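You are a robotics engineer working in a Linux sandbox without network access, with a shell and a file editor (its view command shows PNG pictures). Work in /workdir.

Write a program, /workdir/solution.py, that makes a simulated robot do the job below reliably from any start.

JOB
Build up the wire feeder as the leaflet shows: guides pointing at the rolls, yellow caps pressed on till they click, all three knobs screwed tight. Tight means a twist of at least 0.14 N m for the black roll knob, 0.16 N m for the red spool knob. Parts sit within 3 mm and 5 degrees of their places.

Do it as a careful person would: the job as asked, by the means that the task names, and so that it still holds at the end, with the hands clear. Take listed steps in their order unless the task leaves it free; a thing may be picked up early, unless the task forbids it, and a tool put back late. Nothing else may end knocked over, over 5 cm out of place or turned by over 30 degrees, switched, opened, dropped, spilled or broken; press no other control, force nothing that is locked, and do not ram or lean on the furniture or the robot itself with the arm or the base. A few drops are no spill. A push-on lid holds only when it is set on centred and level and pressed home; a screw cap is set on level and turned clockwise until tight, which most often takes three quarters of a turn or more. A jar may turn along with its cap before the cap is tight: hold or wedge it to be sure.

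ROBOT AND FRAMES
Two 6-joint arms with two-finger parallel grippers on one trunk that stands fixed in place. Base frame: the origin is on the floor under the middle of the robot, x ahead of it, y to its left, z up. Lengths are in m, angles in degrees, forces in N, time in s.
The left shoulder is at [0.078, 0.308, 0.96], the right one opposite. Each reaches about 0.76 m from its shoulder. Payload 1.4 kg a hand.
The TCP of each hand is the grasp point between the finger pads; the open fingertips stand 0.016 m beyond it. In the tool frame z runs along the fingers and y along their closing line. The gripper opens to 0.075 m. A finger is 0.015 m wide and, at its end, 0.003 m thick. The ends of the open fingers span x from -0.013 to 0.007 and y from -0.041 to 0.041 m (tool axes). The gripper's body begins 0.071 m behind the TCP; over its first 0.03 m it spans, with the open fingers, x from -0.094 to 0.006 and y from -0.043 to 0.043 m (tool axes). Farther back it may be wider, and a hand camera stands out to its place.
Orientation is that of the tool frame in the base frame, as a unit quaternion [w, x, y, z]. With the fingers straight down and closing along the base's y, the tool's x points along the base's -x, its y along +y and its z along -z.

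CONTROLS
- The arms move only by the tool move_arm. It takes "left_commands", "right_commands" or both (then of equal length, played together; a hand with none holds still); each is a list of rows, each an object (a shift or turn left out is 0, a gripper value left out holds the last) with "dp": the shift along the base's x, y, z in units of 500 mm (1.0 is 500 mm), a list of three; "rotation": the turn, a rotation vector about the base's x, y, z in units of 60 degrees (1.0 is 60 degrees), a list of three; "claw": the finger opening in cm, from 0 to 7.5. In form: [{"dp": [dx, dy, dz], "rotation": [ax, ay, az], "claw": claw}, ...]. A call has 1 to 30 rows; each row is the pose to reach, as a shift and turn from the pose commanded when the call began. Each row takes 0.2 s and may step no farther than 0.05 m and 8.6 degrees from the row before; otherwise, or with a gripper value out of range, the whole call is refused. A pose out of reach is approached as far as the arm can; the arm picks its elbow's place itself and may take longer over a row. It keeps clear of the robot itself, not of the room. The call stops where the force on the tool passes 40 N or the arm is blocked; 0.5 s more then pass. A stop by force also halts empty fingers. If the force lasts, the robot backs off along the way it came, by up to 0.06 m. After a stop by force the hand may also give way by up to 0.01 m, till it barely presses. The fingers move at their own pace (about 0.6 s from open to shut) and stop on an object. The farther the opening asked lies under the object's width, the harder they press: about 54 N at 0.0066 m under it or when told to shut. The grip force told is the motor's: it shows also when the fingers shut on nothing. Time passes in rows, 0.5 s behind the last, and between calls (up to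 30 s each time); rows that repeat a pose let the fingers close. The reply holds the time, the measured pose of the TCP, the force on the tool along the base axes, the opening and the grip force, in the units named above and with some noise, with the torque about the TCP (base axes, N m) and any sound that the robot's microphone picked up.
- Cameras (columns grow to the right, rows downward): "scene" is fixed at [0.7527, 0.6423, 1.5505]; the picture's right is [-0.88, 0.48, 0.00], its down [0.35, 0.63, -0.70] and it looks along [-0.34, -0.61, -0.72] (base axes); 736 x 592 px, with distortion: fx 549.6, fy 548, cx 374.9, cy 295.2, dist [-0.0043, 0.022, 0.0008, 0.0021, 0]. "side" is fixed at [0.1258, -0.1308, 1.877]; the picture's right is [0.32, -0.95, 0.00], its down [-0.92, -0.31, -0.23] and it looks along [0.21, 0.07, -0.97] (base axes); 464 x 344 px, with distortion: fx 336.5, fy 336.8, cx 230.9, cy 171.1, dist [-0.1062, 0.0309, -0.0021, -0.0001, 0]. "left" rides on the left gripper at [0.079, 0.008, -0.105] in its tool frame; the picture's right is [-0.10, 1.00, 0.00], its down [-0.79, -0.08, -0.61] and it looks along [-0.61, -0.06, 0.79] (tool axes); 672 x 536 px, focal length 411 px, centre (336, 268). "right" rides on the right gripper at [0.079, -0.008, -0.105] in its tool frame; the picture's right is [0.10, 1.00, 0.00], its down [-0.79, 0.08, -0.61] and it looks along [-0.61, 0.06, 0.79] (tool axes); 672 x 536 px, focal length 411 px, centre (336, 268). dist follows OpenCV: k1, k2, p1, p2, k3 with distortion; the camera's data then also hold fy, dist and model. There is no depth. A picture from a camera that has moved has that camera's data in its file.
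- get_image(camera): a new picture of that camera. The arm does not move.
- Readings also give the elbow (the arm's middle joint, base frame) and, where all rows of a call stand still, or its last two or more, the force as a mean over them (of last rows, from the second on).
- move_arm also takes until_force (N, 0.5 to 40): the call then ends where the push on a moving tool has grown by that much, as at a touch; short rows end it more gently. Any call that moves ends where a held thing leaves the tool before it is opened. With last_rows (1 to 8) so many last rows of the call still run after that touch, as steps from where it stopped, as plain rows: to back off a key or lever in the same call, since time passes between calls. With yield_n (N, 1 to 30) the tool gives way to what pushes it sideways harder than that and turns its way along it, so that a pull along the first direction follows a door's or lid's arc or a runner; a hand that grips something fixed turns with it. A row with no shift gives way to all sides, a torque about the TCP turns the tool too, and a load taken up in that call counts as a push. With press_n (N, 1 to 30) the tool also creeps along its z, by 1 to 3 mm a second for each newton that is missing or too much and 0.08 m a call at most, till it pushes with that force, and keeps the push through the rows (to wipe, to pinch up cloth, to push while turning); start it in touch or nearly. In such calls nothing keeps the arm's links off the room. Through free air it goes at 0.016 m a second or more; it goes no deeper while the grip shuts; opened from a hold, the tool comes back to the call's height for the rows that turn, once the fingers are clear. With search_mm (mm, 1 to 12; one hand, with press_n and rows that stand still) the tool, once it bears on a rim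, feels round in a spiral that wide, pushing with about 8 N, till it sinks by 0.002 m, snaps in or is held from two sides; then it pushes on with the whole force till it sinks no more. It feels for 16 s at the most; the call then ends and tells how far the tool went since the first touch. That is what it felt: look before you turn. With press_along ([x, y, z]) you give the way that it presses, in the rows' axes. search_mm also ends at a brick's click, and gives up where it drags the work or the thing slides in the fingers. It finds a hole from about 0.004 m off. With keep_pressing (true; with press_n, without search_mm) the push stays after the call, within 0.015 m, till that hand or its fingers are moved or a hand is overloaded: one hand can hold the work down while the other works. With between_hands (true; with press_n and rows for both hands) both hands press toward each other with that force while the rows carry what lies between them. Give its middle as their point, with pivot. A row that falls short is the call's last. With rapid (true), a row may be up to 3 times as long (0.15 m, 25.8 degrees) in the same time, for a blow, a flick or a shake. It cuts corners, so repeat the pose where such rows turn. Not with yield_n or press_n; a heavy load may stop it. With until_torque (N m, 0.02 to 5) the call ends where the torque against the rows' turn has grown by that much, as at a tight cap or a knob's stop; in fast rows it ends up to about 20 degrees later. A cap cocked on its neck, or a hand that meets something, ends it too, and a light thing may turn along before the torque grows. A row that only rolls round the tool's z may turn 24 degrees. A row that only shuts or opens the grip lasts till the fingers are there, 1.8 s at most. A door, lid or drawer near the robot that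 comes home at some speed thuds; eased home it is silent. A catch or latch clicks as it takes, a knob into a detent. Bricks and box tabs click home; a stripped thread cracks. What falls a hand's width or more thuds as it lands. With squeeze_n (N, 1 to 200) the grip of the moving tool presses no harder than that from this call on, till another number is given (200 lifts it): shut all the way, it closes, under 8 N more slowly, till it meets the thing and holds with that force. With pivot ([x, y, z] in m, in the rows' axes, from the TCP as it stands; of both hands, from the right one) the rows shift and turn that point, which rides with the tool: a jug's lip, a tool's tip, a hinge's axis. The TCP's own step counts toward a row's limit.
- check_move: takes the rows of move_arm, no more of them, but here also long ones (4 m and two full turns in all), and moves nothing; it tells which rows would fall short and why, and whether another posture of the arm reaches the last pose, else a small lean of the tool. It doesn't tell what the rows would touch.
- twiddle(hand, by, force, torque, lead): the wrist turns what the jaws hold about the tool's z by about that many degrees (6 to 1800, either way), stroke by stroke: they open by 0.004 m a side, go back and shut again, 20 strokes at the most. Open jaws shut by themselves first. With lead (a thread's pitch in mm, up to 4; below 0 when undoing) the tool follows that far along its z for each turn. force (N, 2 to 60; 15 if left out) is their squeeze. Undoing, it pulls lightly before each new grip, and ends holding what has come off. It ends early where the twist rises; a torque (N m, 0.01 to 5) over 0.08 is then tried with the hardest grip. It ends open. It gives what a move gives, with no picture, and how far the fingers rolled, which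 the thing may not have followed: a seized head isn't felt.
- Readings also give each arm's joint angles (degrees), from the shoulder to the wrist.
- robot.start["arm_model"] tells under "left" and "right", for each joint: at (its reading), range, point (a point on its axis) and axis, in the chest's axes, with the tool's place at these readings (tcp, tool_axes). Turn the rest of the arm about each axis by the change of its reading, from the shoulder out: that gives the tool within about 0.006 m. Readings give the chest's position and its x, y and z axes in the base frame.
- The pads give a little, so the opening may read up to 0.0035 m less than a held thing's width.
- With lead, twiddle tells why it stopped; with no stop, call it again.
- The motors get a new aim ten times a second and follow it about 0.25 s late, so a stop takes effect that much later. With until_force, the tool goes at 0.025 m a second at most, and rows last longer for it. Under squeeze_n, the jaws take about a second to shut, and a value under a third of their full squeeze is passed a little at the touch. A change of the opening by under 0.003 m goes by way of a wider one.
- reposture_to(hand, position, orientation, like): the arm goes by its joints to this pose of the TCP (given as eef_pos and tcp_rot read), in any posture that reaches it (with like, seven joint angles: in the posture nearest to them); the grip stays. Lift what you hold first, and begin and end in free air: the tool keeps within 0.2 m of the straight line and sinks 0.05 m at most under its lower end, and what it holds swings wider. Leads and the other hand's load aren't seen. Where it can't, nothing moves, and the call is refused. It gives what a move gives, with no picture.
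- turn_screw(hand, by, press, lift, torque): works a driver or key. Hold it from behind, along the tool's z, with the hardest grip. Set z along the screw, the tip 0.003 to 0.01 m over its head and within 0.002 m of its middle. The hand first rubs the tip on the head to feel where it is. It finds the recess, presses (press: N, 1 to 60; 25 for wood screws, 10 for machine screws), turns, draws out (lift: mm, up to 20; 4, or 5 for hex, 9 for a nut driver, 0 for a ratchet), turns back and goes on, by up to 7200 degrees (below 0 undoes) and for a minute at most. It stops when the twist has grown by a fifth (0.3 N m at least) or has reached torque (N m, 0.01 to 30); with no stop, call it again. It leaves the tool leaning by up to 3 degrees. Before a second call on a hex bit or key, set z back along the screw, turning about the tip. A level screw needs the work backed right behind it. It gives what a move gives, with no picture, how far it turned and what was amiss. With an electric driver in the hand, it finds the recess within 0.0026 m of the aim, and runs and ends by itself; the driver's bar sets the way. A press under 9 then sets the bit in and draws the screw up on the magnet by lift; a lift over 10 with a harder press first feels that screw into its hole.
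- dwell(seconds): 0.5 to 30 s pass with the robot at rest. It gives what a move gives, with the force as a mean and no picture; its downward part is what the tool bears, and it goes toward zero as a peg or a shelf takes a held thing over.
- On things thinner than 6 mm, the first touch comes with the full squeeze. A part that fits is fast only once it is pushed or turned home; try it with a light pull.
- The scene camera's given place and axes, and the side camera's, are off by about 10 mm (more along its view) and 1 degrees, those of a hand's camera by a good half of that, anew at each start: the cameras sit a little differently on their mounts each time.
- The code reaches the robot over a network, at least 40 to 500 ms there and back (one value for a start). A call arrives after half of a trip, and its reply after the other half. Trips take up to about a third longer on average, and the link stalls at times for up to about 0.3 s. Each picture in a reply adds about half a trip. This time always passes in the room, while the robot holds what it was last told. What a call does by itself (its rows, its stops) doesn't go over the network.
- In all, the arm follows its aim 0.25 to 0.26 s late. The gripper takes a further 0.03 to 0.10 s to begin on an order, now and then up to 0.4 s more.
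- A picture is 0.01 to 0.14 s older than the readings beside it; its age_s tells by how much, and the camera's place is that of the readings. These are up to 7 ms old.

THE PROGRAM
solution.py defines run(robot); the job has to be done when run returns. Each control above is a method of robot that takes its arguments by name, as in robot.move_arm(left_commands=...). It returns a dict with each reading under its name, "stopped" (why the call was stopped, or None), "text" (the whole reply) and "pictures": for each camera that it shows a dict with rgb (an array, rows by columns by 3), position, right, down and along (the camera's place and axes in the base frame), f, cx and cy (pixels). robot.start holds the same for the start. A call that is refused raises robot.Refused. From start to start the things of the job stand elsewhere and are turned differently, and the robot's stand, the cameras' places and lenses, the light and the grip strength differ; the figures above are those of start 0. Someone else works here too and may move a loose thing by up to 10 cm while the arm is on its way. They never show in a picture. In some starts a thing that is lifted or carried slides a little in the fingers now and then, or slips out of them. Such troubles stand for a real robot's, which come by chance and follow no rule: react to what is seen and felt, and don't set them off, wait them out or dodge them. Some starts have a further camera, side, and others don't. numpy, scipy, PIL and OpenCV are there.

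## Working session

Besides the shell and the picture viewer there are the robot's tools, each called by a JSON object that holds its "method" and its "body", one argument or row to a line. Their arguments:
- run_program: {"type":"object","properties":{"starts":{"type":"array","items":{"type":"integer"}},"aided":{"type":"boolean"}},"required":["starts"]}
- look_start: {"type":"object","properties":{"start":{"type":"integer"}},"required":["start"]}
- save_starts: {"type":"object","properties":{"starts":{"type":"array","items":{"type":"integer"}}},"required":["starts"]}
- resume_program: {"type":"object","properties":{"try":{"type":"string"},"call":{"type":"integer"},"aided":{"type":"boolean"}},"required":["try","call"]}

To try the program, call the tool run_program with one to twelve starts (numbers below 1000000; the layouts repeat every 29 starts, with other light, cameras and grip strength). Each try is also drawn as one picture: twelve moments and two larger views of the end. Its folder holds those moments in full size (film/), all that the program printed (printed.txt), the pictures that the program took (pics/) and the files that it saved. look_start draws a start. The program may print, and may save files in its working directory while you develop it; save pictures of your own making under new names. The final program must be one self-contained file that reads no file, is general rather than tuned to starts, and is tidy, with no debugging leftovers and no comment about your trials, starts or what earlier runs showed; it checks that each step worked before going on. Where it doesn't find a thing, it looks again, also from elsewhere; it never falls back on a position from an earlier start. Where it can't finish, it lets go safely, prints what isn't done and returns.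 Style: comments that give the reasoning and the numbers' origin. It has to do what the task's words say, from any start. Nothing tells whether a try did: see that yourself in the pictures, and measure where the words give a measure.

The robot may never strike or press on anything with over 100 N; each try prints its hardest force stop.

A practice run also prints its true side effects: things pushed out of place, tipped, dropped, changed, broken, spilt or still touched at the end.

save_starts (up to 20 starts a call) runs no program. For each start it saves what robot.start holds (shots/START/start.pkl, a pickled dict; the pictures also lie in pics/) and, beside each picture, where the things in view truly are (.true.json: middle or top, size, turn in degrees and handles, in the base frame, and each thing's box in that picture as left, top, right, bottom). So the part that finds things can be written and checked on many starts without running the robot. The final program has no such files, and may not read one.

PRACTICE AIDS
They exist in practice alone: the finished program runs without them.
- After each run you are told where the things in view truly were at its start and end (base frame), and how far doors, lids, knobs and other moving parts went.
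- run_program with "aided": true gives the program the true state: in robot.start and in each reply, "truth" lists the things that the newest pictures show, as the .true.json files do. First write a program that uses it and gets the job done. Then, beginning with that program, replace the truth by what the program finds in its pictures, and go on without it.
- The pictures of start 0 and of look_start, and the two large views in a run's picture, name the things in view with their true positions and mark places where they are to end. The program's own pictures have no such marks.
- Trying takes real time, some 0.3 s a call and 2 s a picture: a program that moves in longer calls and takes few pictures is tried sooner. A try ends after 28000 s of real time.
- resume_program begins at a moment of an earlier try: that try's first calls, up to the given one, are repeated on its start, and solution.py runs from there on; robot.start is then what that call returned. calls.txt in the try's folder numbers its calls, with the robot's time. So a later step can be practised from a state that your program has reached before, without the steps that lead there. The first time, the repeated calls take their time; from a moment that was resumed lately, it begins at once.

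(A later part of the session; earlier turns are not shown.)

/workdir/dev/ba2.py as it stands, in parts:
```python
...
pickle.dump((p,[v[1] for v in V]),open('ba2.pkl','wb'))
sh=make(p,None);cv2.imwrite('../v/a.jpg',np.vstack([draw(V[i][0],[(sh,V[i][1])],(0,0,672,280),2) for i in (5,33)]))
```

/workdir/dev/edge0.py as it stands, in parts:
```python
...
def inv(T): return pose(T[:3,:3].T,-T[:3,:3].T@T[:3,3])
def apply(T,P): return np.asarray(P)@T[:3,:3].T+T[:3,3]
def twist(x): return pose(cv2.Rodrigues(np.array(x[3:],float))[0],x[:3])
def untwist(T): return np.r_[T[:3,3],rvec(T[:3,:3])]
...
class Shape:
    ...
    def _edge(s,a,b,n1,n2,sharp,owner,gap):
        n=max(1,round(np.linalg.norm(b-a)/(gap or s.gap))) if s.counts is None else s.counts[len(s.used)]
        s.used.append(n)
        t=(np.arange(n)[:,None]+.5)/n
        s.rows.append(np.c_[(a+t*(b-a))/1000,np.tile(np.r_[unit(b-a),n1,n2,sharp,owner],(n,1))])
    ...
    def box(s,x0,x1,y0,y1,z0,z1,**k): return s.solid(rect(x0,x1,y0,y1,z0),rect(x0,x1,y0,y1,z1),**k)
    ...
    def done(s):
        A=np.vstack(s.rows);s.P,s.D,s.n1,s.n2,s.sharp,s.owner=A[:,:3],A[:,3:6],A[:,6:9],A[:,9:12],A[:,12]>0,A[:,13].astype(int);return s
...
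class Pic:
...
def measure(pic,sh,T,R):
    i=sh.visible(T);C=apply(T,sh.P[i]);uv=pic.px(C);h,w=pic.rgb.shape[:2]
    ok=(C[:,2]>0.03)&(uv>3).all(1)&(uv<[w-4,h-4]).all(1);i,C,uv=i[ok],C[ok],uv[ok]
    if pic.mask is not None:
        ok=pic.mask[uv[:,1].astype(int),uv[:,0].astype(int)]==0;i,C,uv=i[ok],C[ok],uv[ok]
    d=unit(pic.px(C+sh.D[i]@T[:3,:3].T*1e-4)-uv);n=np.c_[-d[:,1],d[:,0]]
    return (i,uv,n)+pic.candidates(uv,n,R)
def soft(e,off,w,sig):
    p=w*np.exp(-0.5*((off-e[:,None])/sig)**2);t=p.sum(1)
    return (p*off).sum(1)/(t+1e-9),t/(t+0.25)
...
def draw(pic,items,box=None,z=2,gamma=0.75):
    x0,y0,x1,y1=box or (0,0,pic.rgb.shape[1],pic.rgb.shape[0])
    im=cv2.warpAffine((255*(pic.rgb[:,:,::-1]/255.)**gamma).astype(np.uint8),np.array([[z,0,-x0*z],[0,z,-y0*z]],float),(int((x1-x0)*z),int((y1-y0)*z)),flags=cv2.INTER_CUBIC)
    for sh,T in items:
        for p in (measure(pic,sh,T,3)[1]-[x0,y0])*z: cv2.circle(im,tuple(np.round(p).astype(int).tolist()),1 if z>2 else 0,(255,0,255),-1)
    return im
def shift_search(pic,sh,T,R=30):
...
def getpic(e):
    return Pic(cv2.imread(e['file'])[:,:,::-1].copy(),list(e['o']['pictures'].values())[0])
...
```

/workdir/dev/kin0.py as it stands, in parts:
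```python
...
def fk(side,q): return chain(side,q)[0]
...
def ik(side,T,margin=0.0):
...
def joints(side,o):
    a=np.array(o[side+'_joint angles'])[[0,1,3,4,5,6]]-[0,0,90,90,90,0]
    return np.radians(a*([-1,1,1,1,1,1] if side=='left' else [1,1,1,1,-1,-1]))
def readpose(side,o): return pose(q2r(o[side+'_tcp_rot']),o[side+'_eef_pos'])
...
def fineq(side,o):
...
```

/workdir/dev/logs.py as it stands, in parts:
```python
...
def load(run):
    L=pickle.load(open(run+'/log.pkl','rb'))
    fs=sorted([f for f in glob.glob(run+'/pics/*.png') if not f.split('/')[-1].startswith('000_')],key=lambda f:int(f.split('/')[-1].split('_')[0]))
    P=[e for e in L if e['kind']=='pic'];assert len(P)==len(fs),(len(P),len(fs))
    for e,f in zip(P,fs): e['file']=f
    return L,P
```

```bash
cd /workdir/dev; python3 - <<'E'
from kin0 import *; from logs import *; from plot import *
np.set_printoptions(precision=2,suppress=True,linewidth=200,floatmode='fixed',sign=' ')
L,P=load(f'../runs/010_start58')
for m in range(4):
    E=[e for e in L if e.get('tag')=='m%d'%m]
    F=np.array([e['o']['right_mean force'] for e in E]);Q=np.degrees([fineq('right',e['o']) for e in E]);C=np.degrees([e['qc'] for e in E])
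    A=np.c_[C-Q.mean(0),np.ones(len(Q))];x=np.linalg.lstsq(A,F,rcond=None)[0];print(x.T,(F-A@x).std(0),Q.std(0));print((F-A@x)[:,0])
E
```

```text
[[ 3.75  2.46  1.39  1.61  2.76  0.91 -0.91]
 [-0.62  0.06  0.01 -0.16 -0.39  0.56 -0.04]
 [ 1.57  1.67  0.88  0.28  0.36  0.23 -0.25]] [ 1.72  0.15  0.52] [ 0.06  0.04  0.18  0.07  0.01  0.04]
[ 3.16  0.73  2.01  1.28  1.00 -0.72 -1.55  2.18 -0.77  1.16 -1.78  0.15 -0.99  2.28 -0.29 -0.05  0.07  0.92  0.09  2.09 -3.26 -0.25 -2.89 -3.44 -1.14]
[[10.88 -3.63  3.88  0.78  2.14  4.40 -0.04]
 [-0.91  0.39 -0.07 -0.35  0.22  0.25 -0.08]
 [ 3.96 -0.16  1.68 -0.37  0.05  1.32 -0.02]] [ 2.21  0.11  0.73] [ 0.05  0.05  0.14  0.05  0.02  0.03]
[ 2.03  3.29  0.35  2.52  2.01  2.01 -1.03 -1.81 -2.62 -0.15  0.43  1.04 -1.44  0.13  0.48  1.10 -2.07 -3.29 -1.74 -1.19  3.45  4.59 -3.69 -1.67 -2.72]
[[ 2.00 -3.15  5.25 -1.21  1.23  3.79 -1.32]
 [-0.22 -0.14 -0.02 -0.07 -0.29  0.11 -0.00]
 [ 0.05 -0.30  1.98 -0.31  0.61  1.20 -0.48]] [ 2.06  0.11  0.57] [ 0.05  0.05  0.14  0.05  0.02  0.00]
[ 2.98  2.38  2.63 -2.65 -1.85 -0.55 -2.11 -2.99 -1.75  1.13 -0.50  0.76 -0.25 -0.54 -0.16 -0.11  0.42 -0.76  1.27  1.81 -1.86  2.43 -5.02  3.15  2.15]
[[11.46 -4.23 -1.02 12.40  1.92  0.33  2.28]
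 [-1.19 -0.01 -0.08 -0.21 -0.22  0.32 -0.10]
 [ 4.58 -0.29 -0.25  4.32  0.26  0.25  0.77]] [ 2.17  0.07  0.74] [ 0.05  0.05  0.10  0.05  0.01  0.02]
[ 1.65 -4.05  1.76 -0.75  2.76  3.18  0.64 -2.30 -3.45 -1.15 -0.62  1.37 -0.47 -0.68 -1.04  0.08 -0.22  1.61  0.02  2.19  1.97  3.92 -1.76  0.30 -4.93]
```

```bash
cd /workdir/dev; python3 - <<'E'
from kin0 import *; from logs import *; from plot import *
np.set_printoptions(precision=2,suppress=True,linewidth=200,floatmode='fixed',sign=' ')
L,P=load(f'../runs/010_start58')
E=[e for e in L if e.get('tag','')[:1]=='m']
F=np.array([e['o']['right_mean force'] for e in E]);Q=np.degrees([fineq('right',e['o']) for e in E]);C=np.degrees([e['qc'] for e in E])
QJ=np.degrees([joints('right',e['o']) for e in E]);QI=np.degrees([ik('right',readpose('right',e['o'])) for e in E])
p=np.array([fk('right',e['qc'])[:3,3] for e in E])*1000;pe=np.array([e['o']['right_eef_pos'] for e in E])*1000
def reg(name,*X):
    A=np.c_[(*X,np.ones(len(Q)))][1:];x=np.linalg.lstsq(A,F[1:,0],rcond=None)[0];print(name,x[:-1],(F[1:,0]-A@x).std().round(2))
reg('c',C);reg('prev',C,np.roll(C,1,0));reg('QJ',C[:,1:4],QJ[:,1:4]);reg('QI',C[:,1:4],(QI-QJ)[:,1:4]);reg('QIp',C[:,1:4],np.roll(QI-QJ,1,0)[:,1:4]);reg('pe',C[:,1:4],pe-np.roll(pe,1,0))
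for g in (.5,1,2): reg(g,C[:,1:4],p-np.round(p/g)*g)
print(np.c_[F[:,0],QJ[:,1:4],pe][:14])
E
```

```text
c [ 4.10 -1.26  2.64  1.76  1.75  2.07] 2.26
prev [ 4.67 -1.54  3.06  1.99  1.88  2.08  3.84  1.13 -2.13 -1.86  1.76  0.17] 2.17
QJ [  1.17   0.88   1.31 -24.99   2.07   2.23] 1.75
QI [-1.29  2.87  1.00  4.03  1.54  2.83] 2.27
QIp [ -0.81   3.20   1.34 -18.59  -5.81   5.46] 2.2
pe [-1.21  1.19  0.66 -5.51  0.01  1.66] 1.92
0.5 [-0.95  2.95  1.28  0.87 -3.47  1.80] 2.23
1 [-1.21  3.34  1.09 -0.36  0.71 -1.21] 2.26
2 [-1.36  3.12  2.20 -0.67  0.45  0.42] 2.24
[[   3.29   47.40  -33.50  -23.40  522.80 -302.40  893.90]
 [   0.42   47.50  -33.60  -23.30  522.90 -301.60  893.90]
 [   1.34   47.50  -33.60  -23.40  523.00 -303.00  893.50]
 [   0.47   47.50  -33.60  -23.30  523.00 -303.10  893.50]
 [   1.07   47.50  -33.60  -23.40  522.90 -301.70  893.60]
 [  -1.29   47.50  -33.60  -23.30  523.00 -302.20  893.70]
 [  -2.30   47.50  -33.70  -23.30  522.90 -303.10  893.60]
 [   1.85   47.40  -33.60  -23.40  523.20 -302.40  893.60]
 [  -0.67   47.50  -33.60  -23.30  523.20 -302.80  893.50]
 [   0.72   47.50  -33.60  -23.30  523.10 -302.30  893.60]
 [  -2.74   47.50  -33.70  -23.30  523.30 -302.00  893.80]
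 [   0.04   47.50  -33.60  -23.30  523.20 -302.50  893.70]
 [  -1.13   47.50  -33.70  -23.30  523.00 -301.60  893.80]
 [   3.07   47.40  -33.50  -23.40  522.80 -301.60  893.60]]
```

```bash
cd /workdir/dev
python3 - <<'E'
from edge0 import *; from logs import *
L,P=load('../runs/007_start58')
ims=[]
for i,box in((5,(20,190,672,470)),(8,(20,190,672,470))):
    im=draw(getpic(P[i]),[],box,2.5,0.6)
    for x in range(50,672,50):cv2.putText(im,str(x),(int((x-box[0])*2.5),12),0,.4,(0,0,255));cv2.line(im,(int((x-box[0])*2.5),0),(int((x-box[0])*2.5),20),(0,0,255))
    ims.append(im)
cv2.imwrite('../v/a.jpg',np.vstack(ims));print([e['last'][e['side']+'_gripper_width'] for e in P])
E
```

```text
[0.0749, 0.0749, 0.0749, 0.0749, 0.0749, 0.0749, 0.0499, 0.025, 0.0, 0.0749, 0.0499, 0.025, 0.0]
```

View /workdir/v/a.jpg

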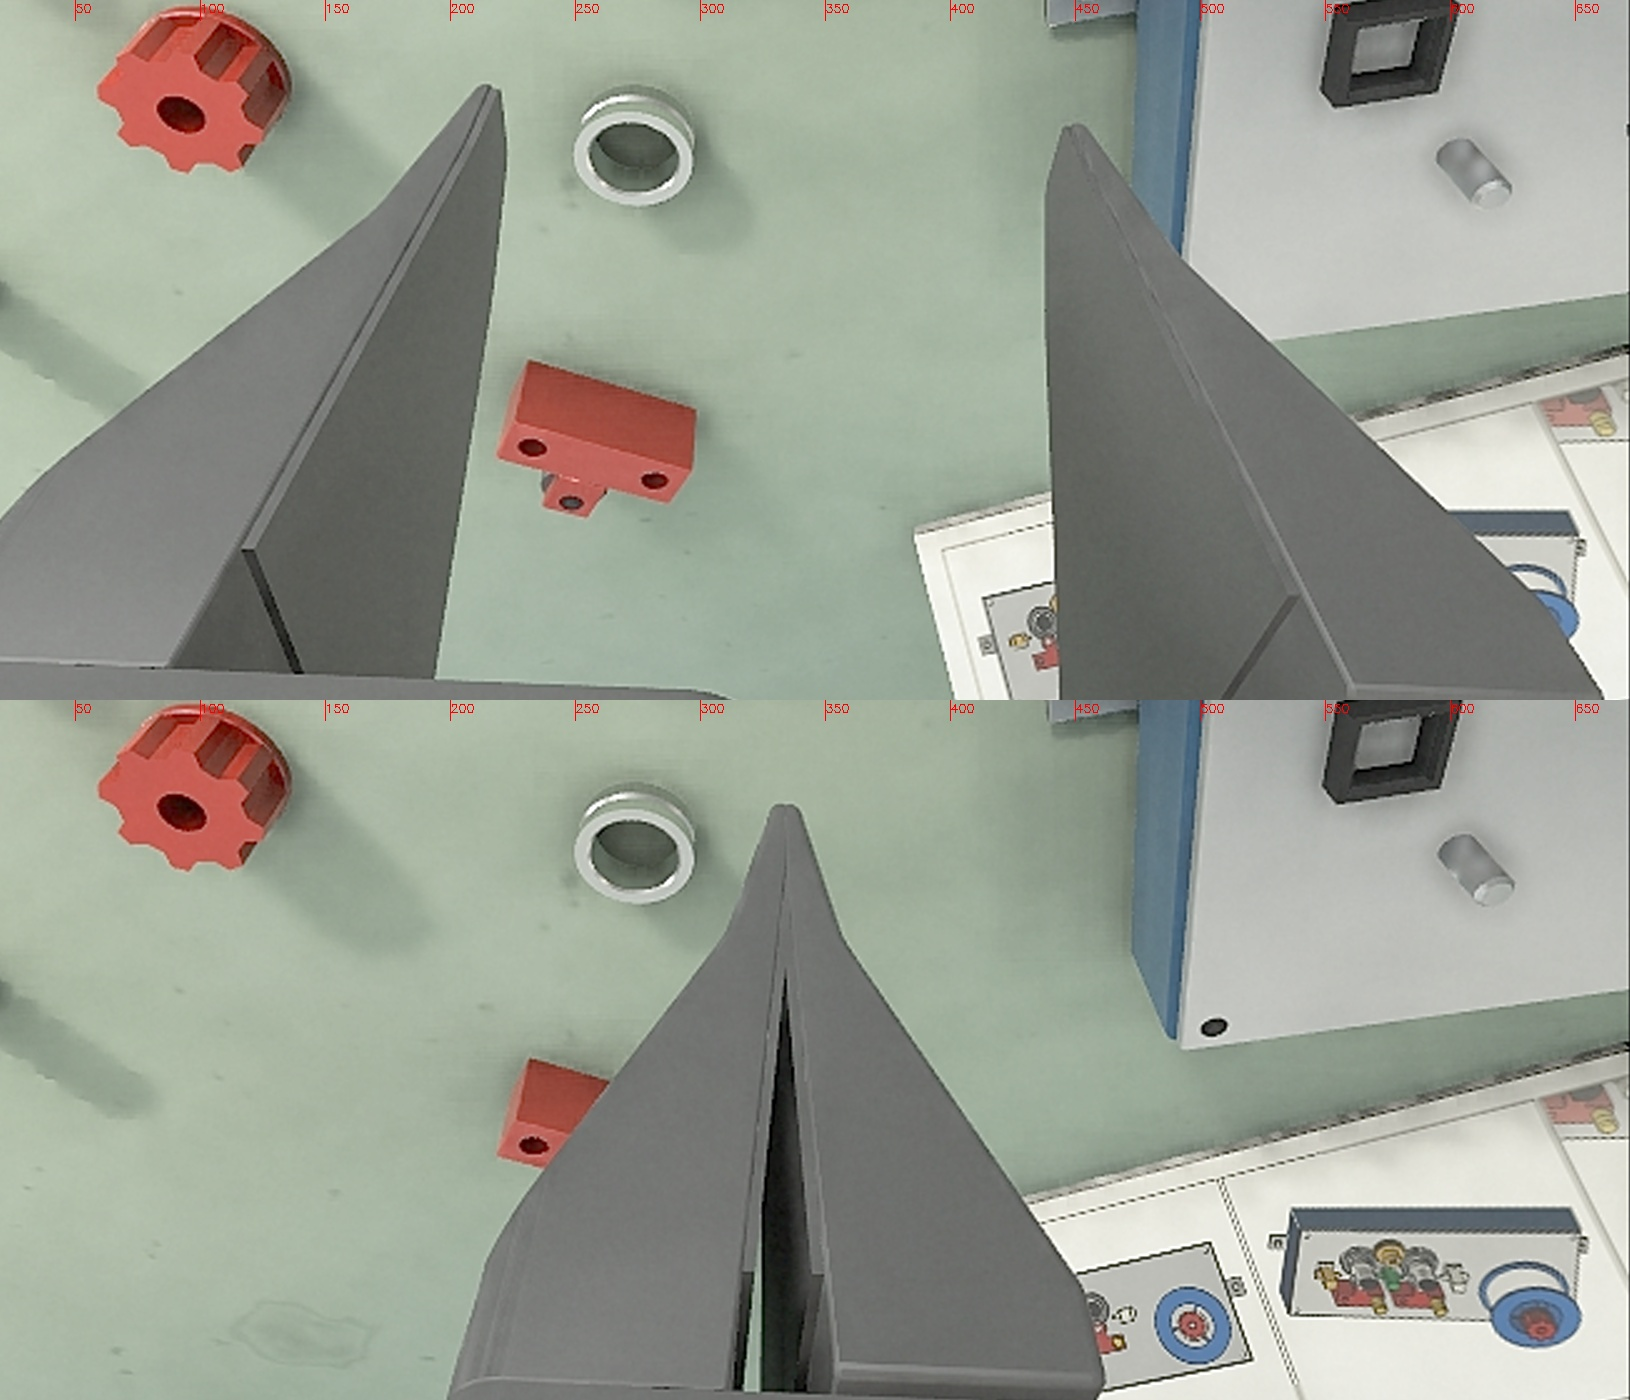

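```bash
cd /workdir/dev; cat > fing.py <<'E'
from edge0 import *; from logs import *
np.set_printoptions(precision=2,suppress=True,linewidth=200)
X0=pickle.load(open('X0.pkl','rb'))
for s,sg in(('left',1),('right',-1)): X0[s][:3,3]=[.0792,sg*.0077,-.1054]
V=np.array([(6.5,26,-40),(6.5,7,-9),(6.5,2.2,16),(6,0,16),(-6,0,16),(-48,2,-24)],float)
def shape(V,w):
    s=Shape(1,[40,25,3,2,12,50]*2)
    s.counts=[40,25,3,12,50]*2
    for sg in(-1,1):
        W=(V+[0,w*500,0])*[1,sg,1]
        for k,(a,b) in enumerate(zip(W,W[1:])): n=[1,0,0.] if k<3 or w>0.04 else [-1.,0,0];s._edge(a,b,n,n,True,-1,1)
    return s.done()
G=[]
for run,sel in(('006_start0',[[0,1,2,3,4,5]]),('007_start58',[[5,6,7,8],[9,10,11,12]])):
    L,P=load('../runs/'+run)
    for ii in sel:G.append([P[ii[0]]['side'],[(getpic(P[i]),P[i]['last'][P[i]['side']+'_gripper_width']) for i in ii]])
for i in range(29):
    s=pickle.load(open(f'../shots/{i}/start.pkl','rb'))
    for side in X0:p=s['pictures'][side];G.append([side,[(Pic(p['rgb'],p),s[side+'_gripper_width'])]])
sd=np.array([.004]*3+[.008]*3)
for g in G:
    pic,w=g[1][0];T=inv(X0[g[0]]);T1=shift_search(pic,shape(V,w),T,45);del pic.maps;T[:3,3]=apply(T1,[0,0,-.015])-T[:3,:3]@[0,0,-.015];g.append(T)
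for it,sig in enumerate((10,8,6,6,5,4,3,3,2,2,1.5,1,1,.7,.7)):
    A=np.eye(18)*1e4;b=np.zeros(18);keep=[];sc=[]
    for g in G:
        side,pics,T=g;H=np.diag(1/sd**2);r=-H@untwist(T@X0[side]);X=np.zeros((18,6));AA=np.zeros((18,18));bb=np.zeros(18)
        for pic,w in pics:
            sh=shape(V,w);dP=np.stack([shape(V+np.eye(18)[k].reshape(6,3),w).P-sh.P for k in range(18)],2)*1000
            i,uv,n,off,wt=measure(pic,sh,T,int(2.5*sig+3));C=apply(T,sh.P[i]);m,k=soft(np.zeros(len(i)),off,wt,sig);s=k.mean()/.8;k=k/sig**2
            gc=np.c_[n,-(n*C[:,:2]).sum(1)/C[:,2]]*pic.f/C[:,2:];J=np.c_[gc,np.cross(C,gc)];Gm=np.einsum('ij,ijk->ik',gc@T[:3,:3],dP[i])
            H+=J.T@(J*k[:,None]);r+=J.T@(k*m);X+=Gm.T@(J*k[:,None]);AA+=Gm.T@(Gm*k[:,None]);bb+=Gm.T@(k*m)
        Hi=np.linalg.inv(H);sc.append(s);keep.append((Hi,X,r))
        if s>0.75:A+=AA-X@Hi@X.T;b+=bb-X@Hi@r
    d=np.linalg.solve(A,b)*(it>1);V+=d.reshape(6,3)*1000
    for g,(Hi,X,r) in zip(G,keep):g[2]=twist(Hi@(r-X.T@d))@g[2]
print(V,np.array(sc));D=np.array([untwist(g[2]@X0[g[0]]) for g in G])*[1e3,1e3,1e3,57.3,57.3,57.3];ok=np.array(sc)>.75;print(D[:9],D[ok].mean(0),D[ok].std(0),np.sqrt(np.diag(keep[1][0]))*[1e3,1e3,1e3,57.3,57.3,57.3],np.sqrt(np.diag(keep[5][0]))*[1e3,1e3,1e3,57.3,57.3,57.3],sep='\n')
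E
time python3 fing.py
```

```text
[[  8.66  18.52 -44.17]
 [  8.32   6.45 -14.36]
 [  7.97   1.84  13.04]
 [  6.74  -0.6   13.59]
 [ -5.27  -0.92  11.26]
 [-41.87   0.95 -30.32]] [0.58 0.85 0.84 0.97 0.93 0.93 0.92 0.9  0.88 0.97 0.96 0.96 0.95 0.97 0.88 0.94 0.96 0.93 0.96 0.89 0.94 0.89 0.95 0.92 0.9  0.92 0.93 0.95 0.94 0.98 0.92 0.91 0.95 0.97 0.94 0.95 0.92 0.87 0.95
 0.95 0.92 0.9  0.36 0.94 0.35 0.97 0.92 0.94 0.94 0.29 0.9  0.31 0.93 0.9  0.96 0.96 0.94 0.33 0.91 0.87 0.93]
[[  3.16  -3.4    4.74  -0.64   0.57  -0.08]
 [ -2.94   2.31  -4.24  -0.66   0.83  -0.95]
 [  2.22  -2.82  -7.52  -0.3    0.01  -0.14]
 [ -3.41   5.34  -5.23  -0.25  -0.67  -0.36]
 [  3.26  -3.02   4.87  -0.47   0.55  -0.01]
 [  2.95   0.7  -12.97   0.25  -0.11   0.3 ]
 [  2.06   2.84  -4.39  -0.08   0.29   0.11]
 [  0.42   3.03 -12.1    0.11  -0.56  -0.15]
 [ -1.4    6.67   4.36  -0.34   0.36   0.65]]
[-0.14  0.   -0.01 -0.01 -0.04 -0.09]
[2.79 4.06 5.86 0.31 0.38 0.34]
[0.09 0.1  0.07 0.06 0.04 0.03]
[0.35 0.13 0.08 0.07 0.14 0.06]
real	0m21.776s
user	0m19.831s
sys	0m2.088s
```

```bash
cd /workdir/dev; sed -i 's/^V=np.array.*/V=np.array([(8.7,18.5,-44),(8.3,6.45,-14.4),(8,1.84,13.3),(6.7,-.6,13.5),(-5.3,-.6,13),(-41.9,.95,-30.3)],float)/; s/(10,8,6,6,5,4,3,3,2,2,1.5,1,1,.7,.7)/(10,8,6,6,5,4,3,3,2,2,1.5,1.5,1,1,1,.7,.7,.7,.7,.7)/; s/(it>1)/(it>7)/' fing.py; cat >> fing.py <<'E'
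g=G[1];cv2.imwrite('../v/a.jpg',np.hstack([draw(p,[(shape(V,w),g[2])],b,4,.6) for (p,w),b in zip([g[1][0],g[1][0],g[1][2],g[1][3]],[(160,215,235,335),(425,215,500,335),(265,215,405,335),(300,215,370,335)])]))
for g in G[:3]:
    for p,w in g[1]:
        T,H,s=fit(p,shape(V,w),g[2],[.01]*3+[1e-5]*3,(2,1,.7));print(w,round(s,2),untwist(inv(g[2])@T)[:3]*1000)
E
python3 fing.py
```

```text
[[  8.62  18.33 -44.07]
 [  8.3    6.44 -14.76]
 [  7.93   1.83  12.66]
 [  6.74  -0.63  13.15]
 [ -5.29  -0.93  10.83]
 [-41.63   0.9  -30.53]] [0.52 0.89 0.87 0.96 0.93 0.93 0.92 0.9  0.88 0.97 0.96 0.96 0.95 0.97 0.89 0.94 0.96 0.92 0.95 0.89 0.94 0.89 0.95 0.92 0.9  0.92 0.93 0.95 0.94 0.98 0.91 0.91 0.95 0.97 0.94 0.94 0.93 0.49 0.95
 0.96 0.91 0.9  0.97 0.93 0.91 0.97 0.91 0.94 0.94 0.95 0.91 0.96 0.93 0.9  0.96 0.96 0.94 0.96 0.9  0.88 0.92]
[[  3.35  -3.59   4.95  -0.63   0.49  -0.06]
 [ -2.96   2.06  -4.    -0.67   0.84  -0.96]
 [  2.24  -3.05  -7.28  -0.29   0.    -0.14]
 [ -3.38   5.14  -4.98  -0.22  -0.68  -0.36]
 [  3.24  -3.26   5.11  -0.47   0.56  -0.02]
 [  2.94   0.46 -12.72   0.26  -0.1    0.3 ]
 [  2.11   2.61  -4.14  -0.06   0.28   0.11]
 [  0.46   2.77 -11.84   0.1   -0.58  -0.15]
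 [ -1.4    6.44   4.6   -0.33   0.36   0.65]]
[-0.1   0.01 -0.01 -0.01 -0.03 -0.08]
[2.7  3.97 5.67 0.32 0.37 0.34]
[0.09 0.1  0.07 0.06 0.04 0.03]
[0.35 0.13 0.08 0.08 0.14 0.06]
0.075 0.96 [-0.13  0.01 -0.02]
0.0 0.89 [-1.91  0.23  2.5 ]
0.03 0.95 [ 1.67 -0.3  -2.51]
0.0747 0.92 [-0.08 -0.01  0.01]
0.0 0.81 [-4.84  0.63  6.88]
0.03 0.94 [ 1.92 -0.35 -3.03]
0.0749 0.97 [-0.28  0.01  0.33]
0.0499 0.94 [ 0.55 -0.03 -0.82]
0.025 0.94 [ 2.38 -0.16 -3.23]
0.0 0.94 [-2.69  0.2   3.63]
0.0749 0.96 [-0.24 -0.01  0.36]
0.0499 0.94 [ 0.49  0.05 -0.83]
0.025 0.9 [ 2.12  0.19 -3.14]
0.0 0.93 [-2.29 -0.13  3.34]
```

View /workdir/v/a.jpg

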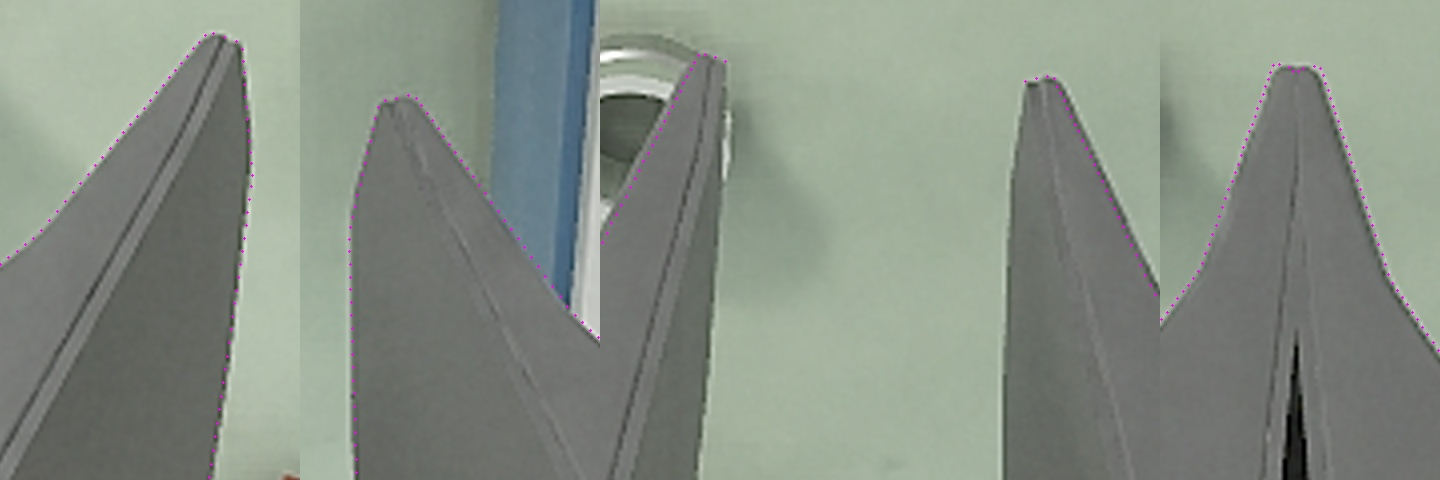

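```bash
cd /workdir; ls; ls dev runs v; cat dev/kin0.py
```

```text
dev
pics
runs
shots
solution.py
start0
v
dev:
X0.pkl
ba0.pkl
ba0.py
ba1.pkl
ba1.py
ba2.pkl
ba2.py
edge0.py
fing.py
geo.py
kfit.py
kin0.py
logs.py
mont.py
plot.py

runs:
003_start1
004_start0
005_start0
005_start29
006_start0
007_start58
008_start58
009_start58
010_start58

v:
a.jpg
a.png
b.jpg
sc0.jpg
sc1.jpg
sc2.jpg
import numpy as np, time, pickle
from scipy.spatial.transform import Rotation as Rot
DOWN=np.diag([-1.,1,-1])
def rx(a): c,s=np.cos(a),np.sin(a); return np.array([[1,0,0],[0,c,-s],[0,s,c]])
def ry(a): c,s=np.cos(a),np.sin(a); return np.array([[c,0,s],[0,1,0],[-s,0,c]])
def rz(a): c,s=np.cos(a),np.sin(a); return np.array([[c,-s,0],[s,c,0],[0,0,1]])
def pose(R=np.eye(3),p=(0,0,0)):
    T=np.eye(4);T[:3,:3]=R;T[:3,3]=p;return T
def q2r(q): return Rot.from_quat([q[1],q[2],q[3],q[0]]).as_matrix()
def rvec(R): return Rot.from_matrix(R).as_rotvec()
BASE={'left':np.array([0.06,0.3,0.96]),'right':np.array([0.06,-0.3,0.96])}
LINKS=np.array([[0.02,0,0],[0,0,0.264],[0.245,0,0.06],[0,0,-0.074],[0,0,0],[-0.044,0,-0.1663]])
AX=[2,1,1,1,0,2]
LO=np.radians([-140,-88,-88,-178,-88,-118]);HI=np.radians([140,118,85,-2,88,118])
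def chain(side,q):
    R=np.eye(3);p=BASE[side].copy();P=[];A=[]
    for j in range(6):
        P.append(p);A.append(R[:,AX[j]]);R=R@(rx,ry,rz)[AX[j]](q[j]);p=p+R@LINKS[j]
    return pose(R@DOWN,p),np.array(P),np.array(A)
def fk(side,q): return chain(side,q)[0]
def jac(side,q):
    T,P,A=chain(side,q);return np.vstack([np.cross(A,T[:3,3]-P).T,A.T])
def ik(side,T,margin=0.0):
    R=T[:3,:3]@DOWN;W=T[:3,3]-R@LINKS[5]-BASE[side]
    q1=np.arctan2(W[1],W[0]);M=rz(-q1)@R
    q5=np.arcsin(-M[1,2]);ph=np.arctan2(M[0,2],M[2,2]);q6=np.arctan2(M[1,0],M[1,1])
    v=rz(-q1)@W-ry(ph)@LINKS[3]-LINKS[0];d=np.hypot(v[0],v[2]);a=0.264;b=np.hypot(0.245,0.06)
    if d>a+b-margin: return None
    q2=np.arctan2(v[0],v[2])-np.arccos((a*a+d*d-b*b)/(2*a*d))
    q3=np.pi-np.arccos((a*a+b*b-d*d)/(2*a*b))-np.arctan2(0.245,0.06)
    return np.array([q1,q2,q3,ph-q2-q3,q5,q6])
def joints(side,o):
    a=np.array(o[side+'_joint angles'])[[0,1,3,4,5,6]]-[0,0,90,90,90,0]
    return np.radians(a*([-1,1,1,1,1,1] if side=='left' else [1,1,1,1,-1,-1]))
def readpose(side,o): return pose(q2r(o[side+'_tcp_rot']),o[side+'_eef_pos'])
def ori(yaw,pitch=0,roll=0): return rz(np.radians(yaw))@ry(-np.radians(pitch))@rz(np.radians(roll))@DOWN
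LOG=[]
class Arm:
    def __init__(s,robot,side):
        s.r=robot;s.side=side;s.o=robot.start;s.T=readpose(side,s.o);s.q=ik(side,s.T)
    def log(s,kind,o,**kw):
        d={k:v for k,v in o.items() if k!='pictures'};d['pictures']={c:{k:v for k,v in p.items() if k!='rgb'} for c,p in o['pictures'].items()}
        LOG.append(dict(kind=kind,side=s.side,qc=s.q.copy(),o=d,last={k:v for k,v in s.o.items() if k not in('pictures','truth')},**kw))
    def rows(s,qs,claw=None,tag='',**kw):
        for i in range(0,len(qs),30):
            rows=[]
            for q in qs[i:i+30]:
                T=fk(s.side,q);rows.append(dict(dp=((T[:3,3]-s.T[:3,3])/0.5).tolist(),rotation=(np.degrees(rvec(T[:3,:3]@s.T[:3,:3].T))/60).tolist()))
                if claw is not None: rows[-1]['claw']=claw
            s.o=s.r.move_arm(**{s.side+'_commands':rows},**kw);s.T=T;s.q=np.array(q);s.log('move',s.o,tag=tag)
            if s.o['stopped'] or 'short' in s.o['text']: print('STOP',s.o['stopped'],s.o['text'][-300:])
        return s.o
    def goq(s,q,claw=None,hold=0,**kw):
        n=1
        while True:
            qs=[s.q+(q-s.q)*k/n for k in range(n+1)];Ts=[fk(s.side,x) for x in qs]
            if all(np.linalg.norm(a[:3,3]-b[:3,3])<0.045 and np.linalg.norm(rvec(a[:3,:3]@b[:3,:3].T))<np.radians(8) for a,b in zip(Ts,Ts[1:])):break
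            n+=1
        return s.rows(qs[1:]+[q]*hold,claw,**kw)
    def go(s,p,R,**kw):
        q=ik(s.side,pose(R,p),0.008)
        if q is None or (q<LO).any() or (q>HI).any(): print('unreachable',p);return None
        return s.goq(q,**kw)
    def pic(s,tag='',cam=None):
        o=s.r.get_image(camera=cam or s.side);s.log('pic',o,tag=tag);return o
    def sync(s,T):
        x,y,z,w=Rot.from_matrix(T[:3,:3]).as_quat()
        s.o=s.r.reposture_to(hand=s.side,position=T[:3,3].tolist(),orientation=[w,x,y,z]);s.T=T;s.q=ik(s.side,T);s.log('sync',s.o)
def save(): pickle.dump(LOG,open('log.pkl','wb'))
def fineq(side,o):
    q0=joints(side,o);T,P,A=chain(side,q0);J=jac(side,q0);M=readpose(side,o)
    Je=np.zeros((3,6));Je[:,:2]=np.cross(A[:2],P[2]-P[:2]).T
    sd=np.r_[[1e-4]*3,[1.5e-3]*3,[1]*3,[5e-4]*6]
    r=np.r_[M[:3,3]-T[:3,3],rvec(M[:3,:3]@T[:3,:3].T),np.array(o[side+'_elbow'])-P[2],np.zeros(6)]
    B=np.vstack([J,Je,np.eye(6)]);d=np.linalg.lstsq(B/sd[:,None],r/sd,rcond=None)[0]
    fineq.res=r-B@d;fineq.r=r
    return q0+d
```

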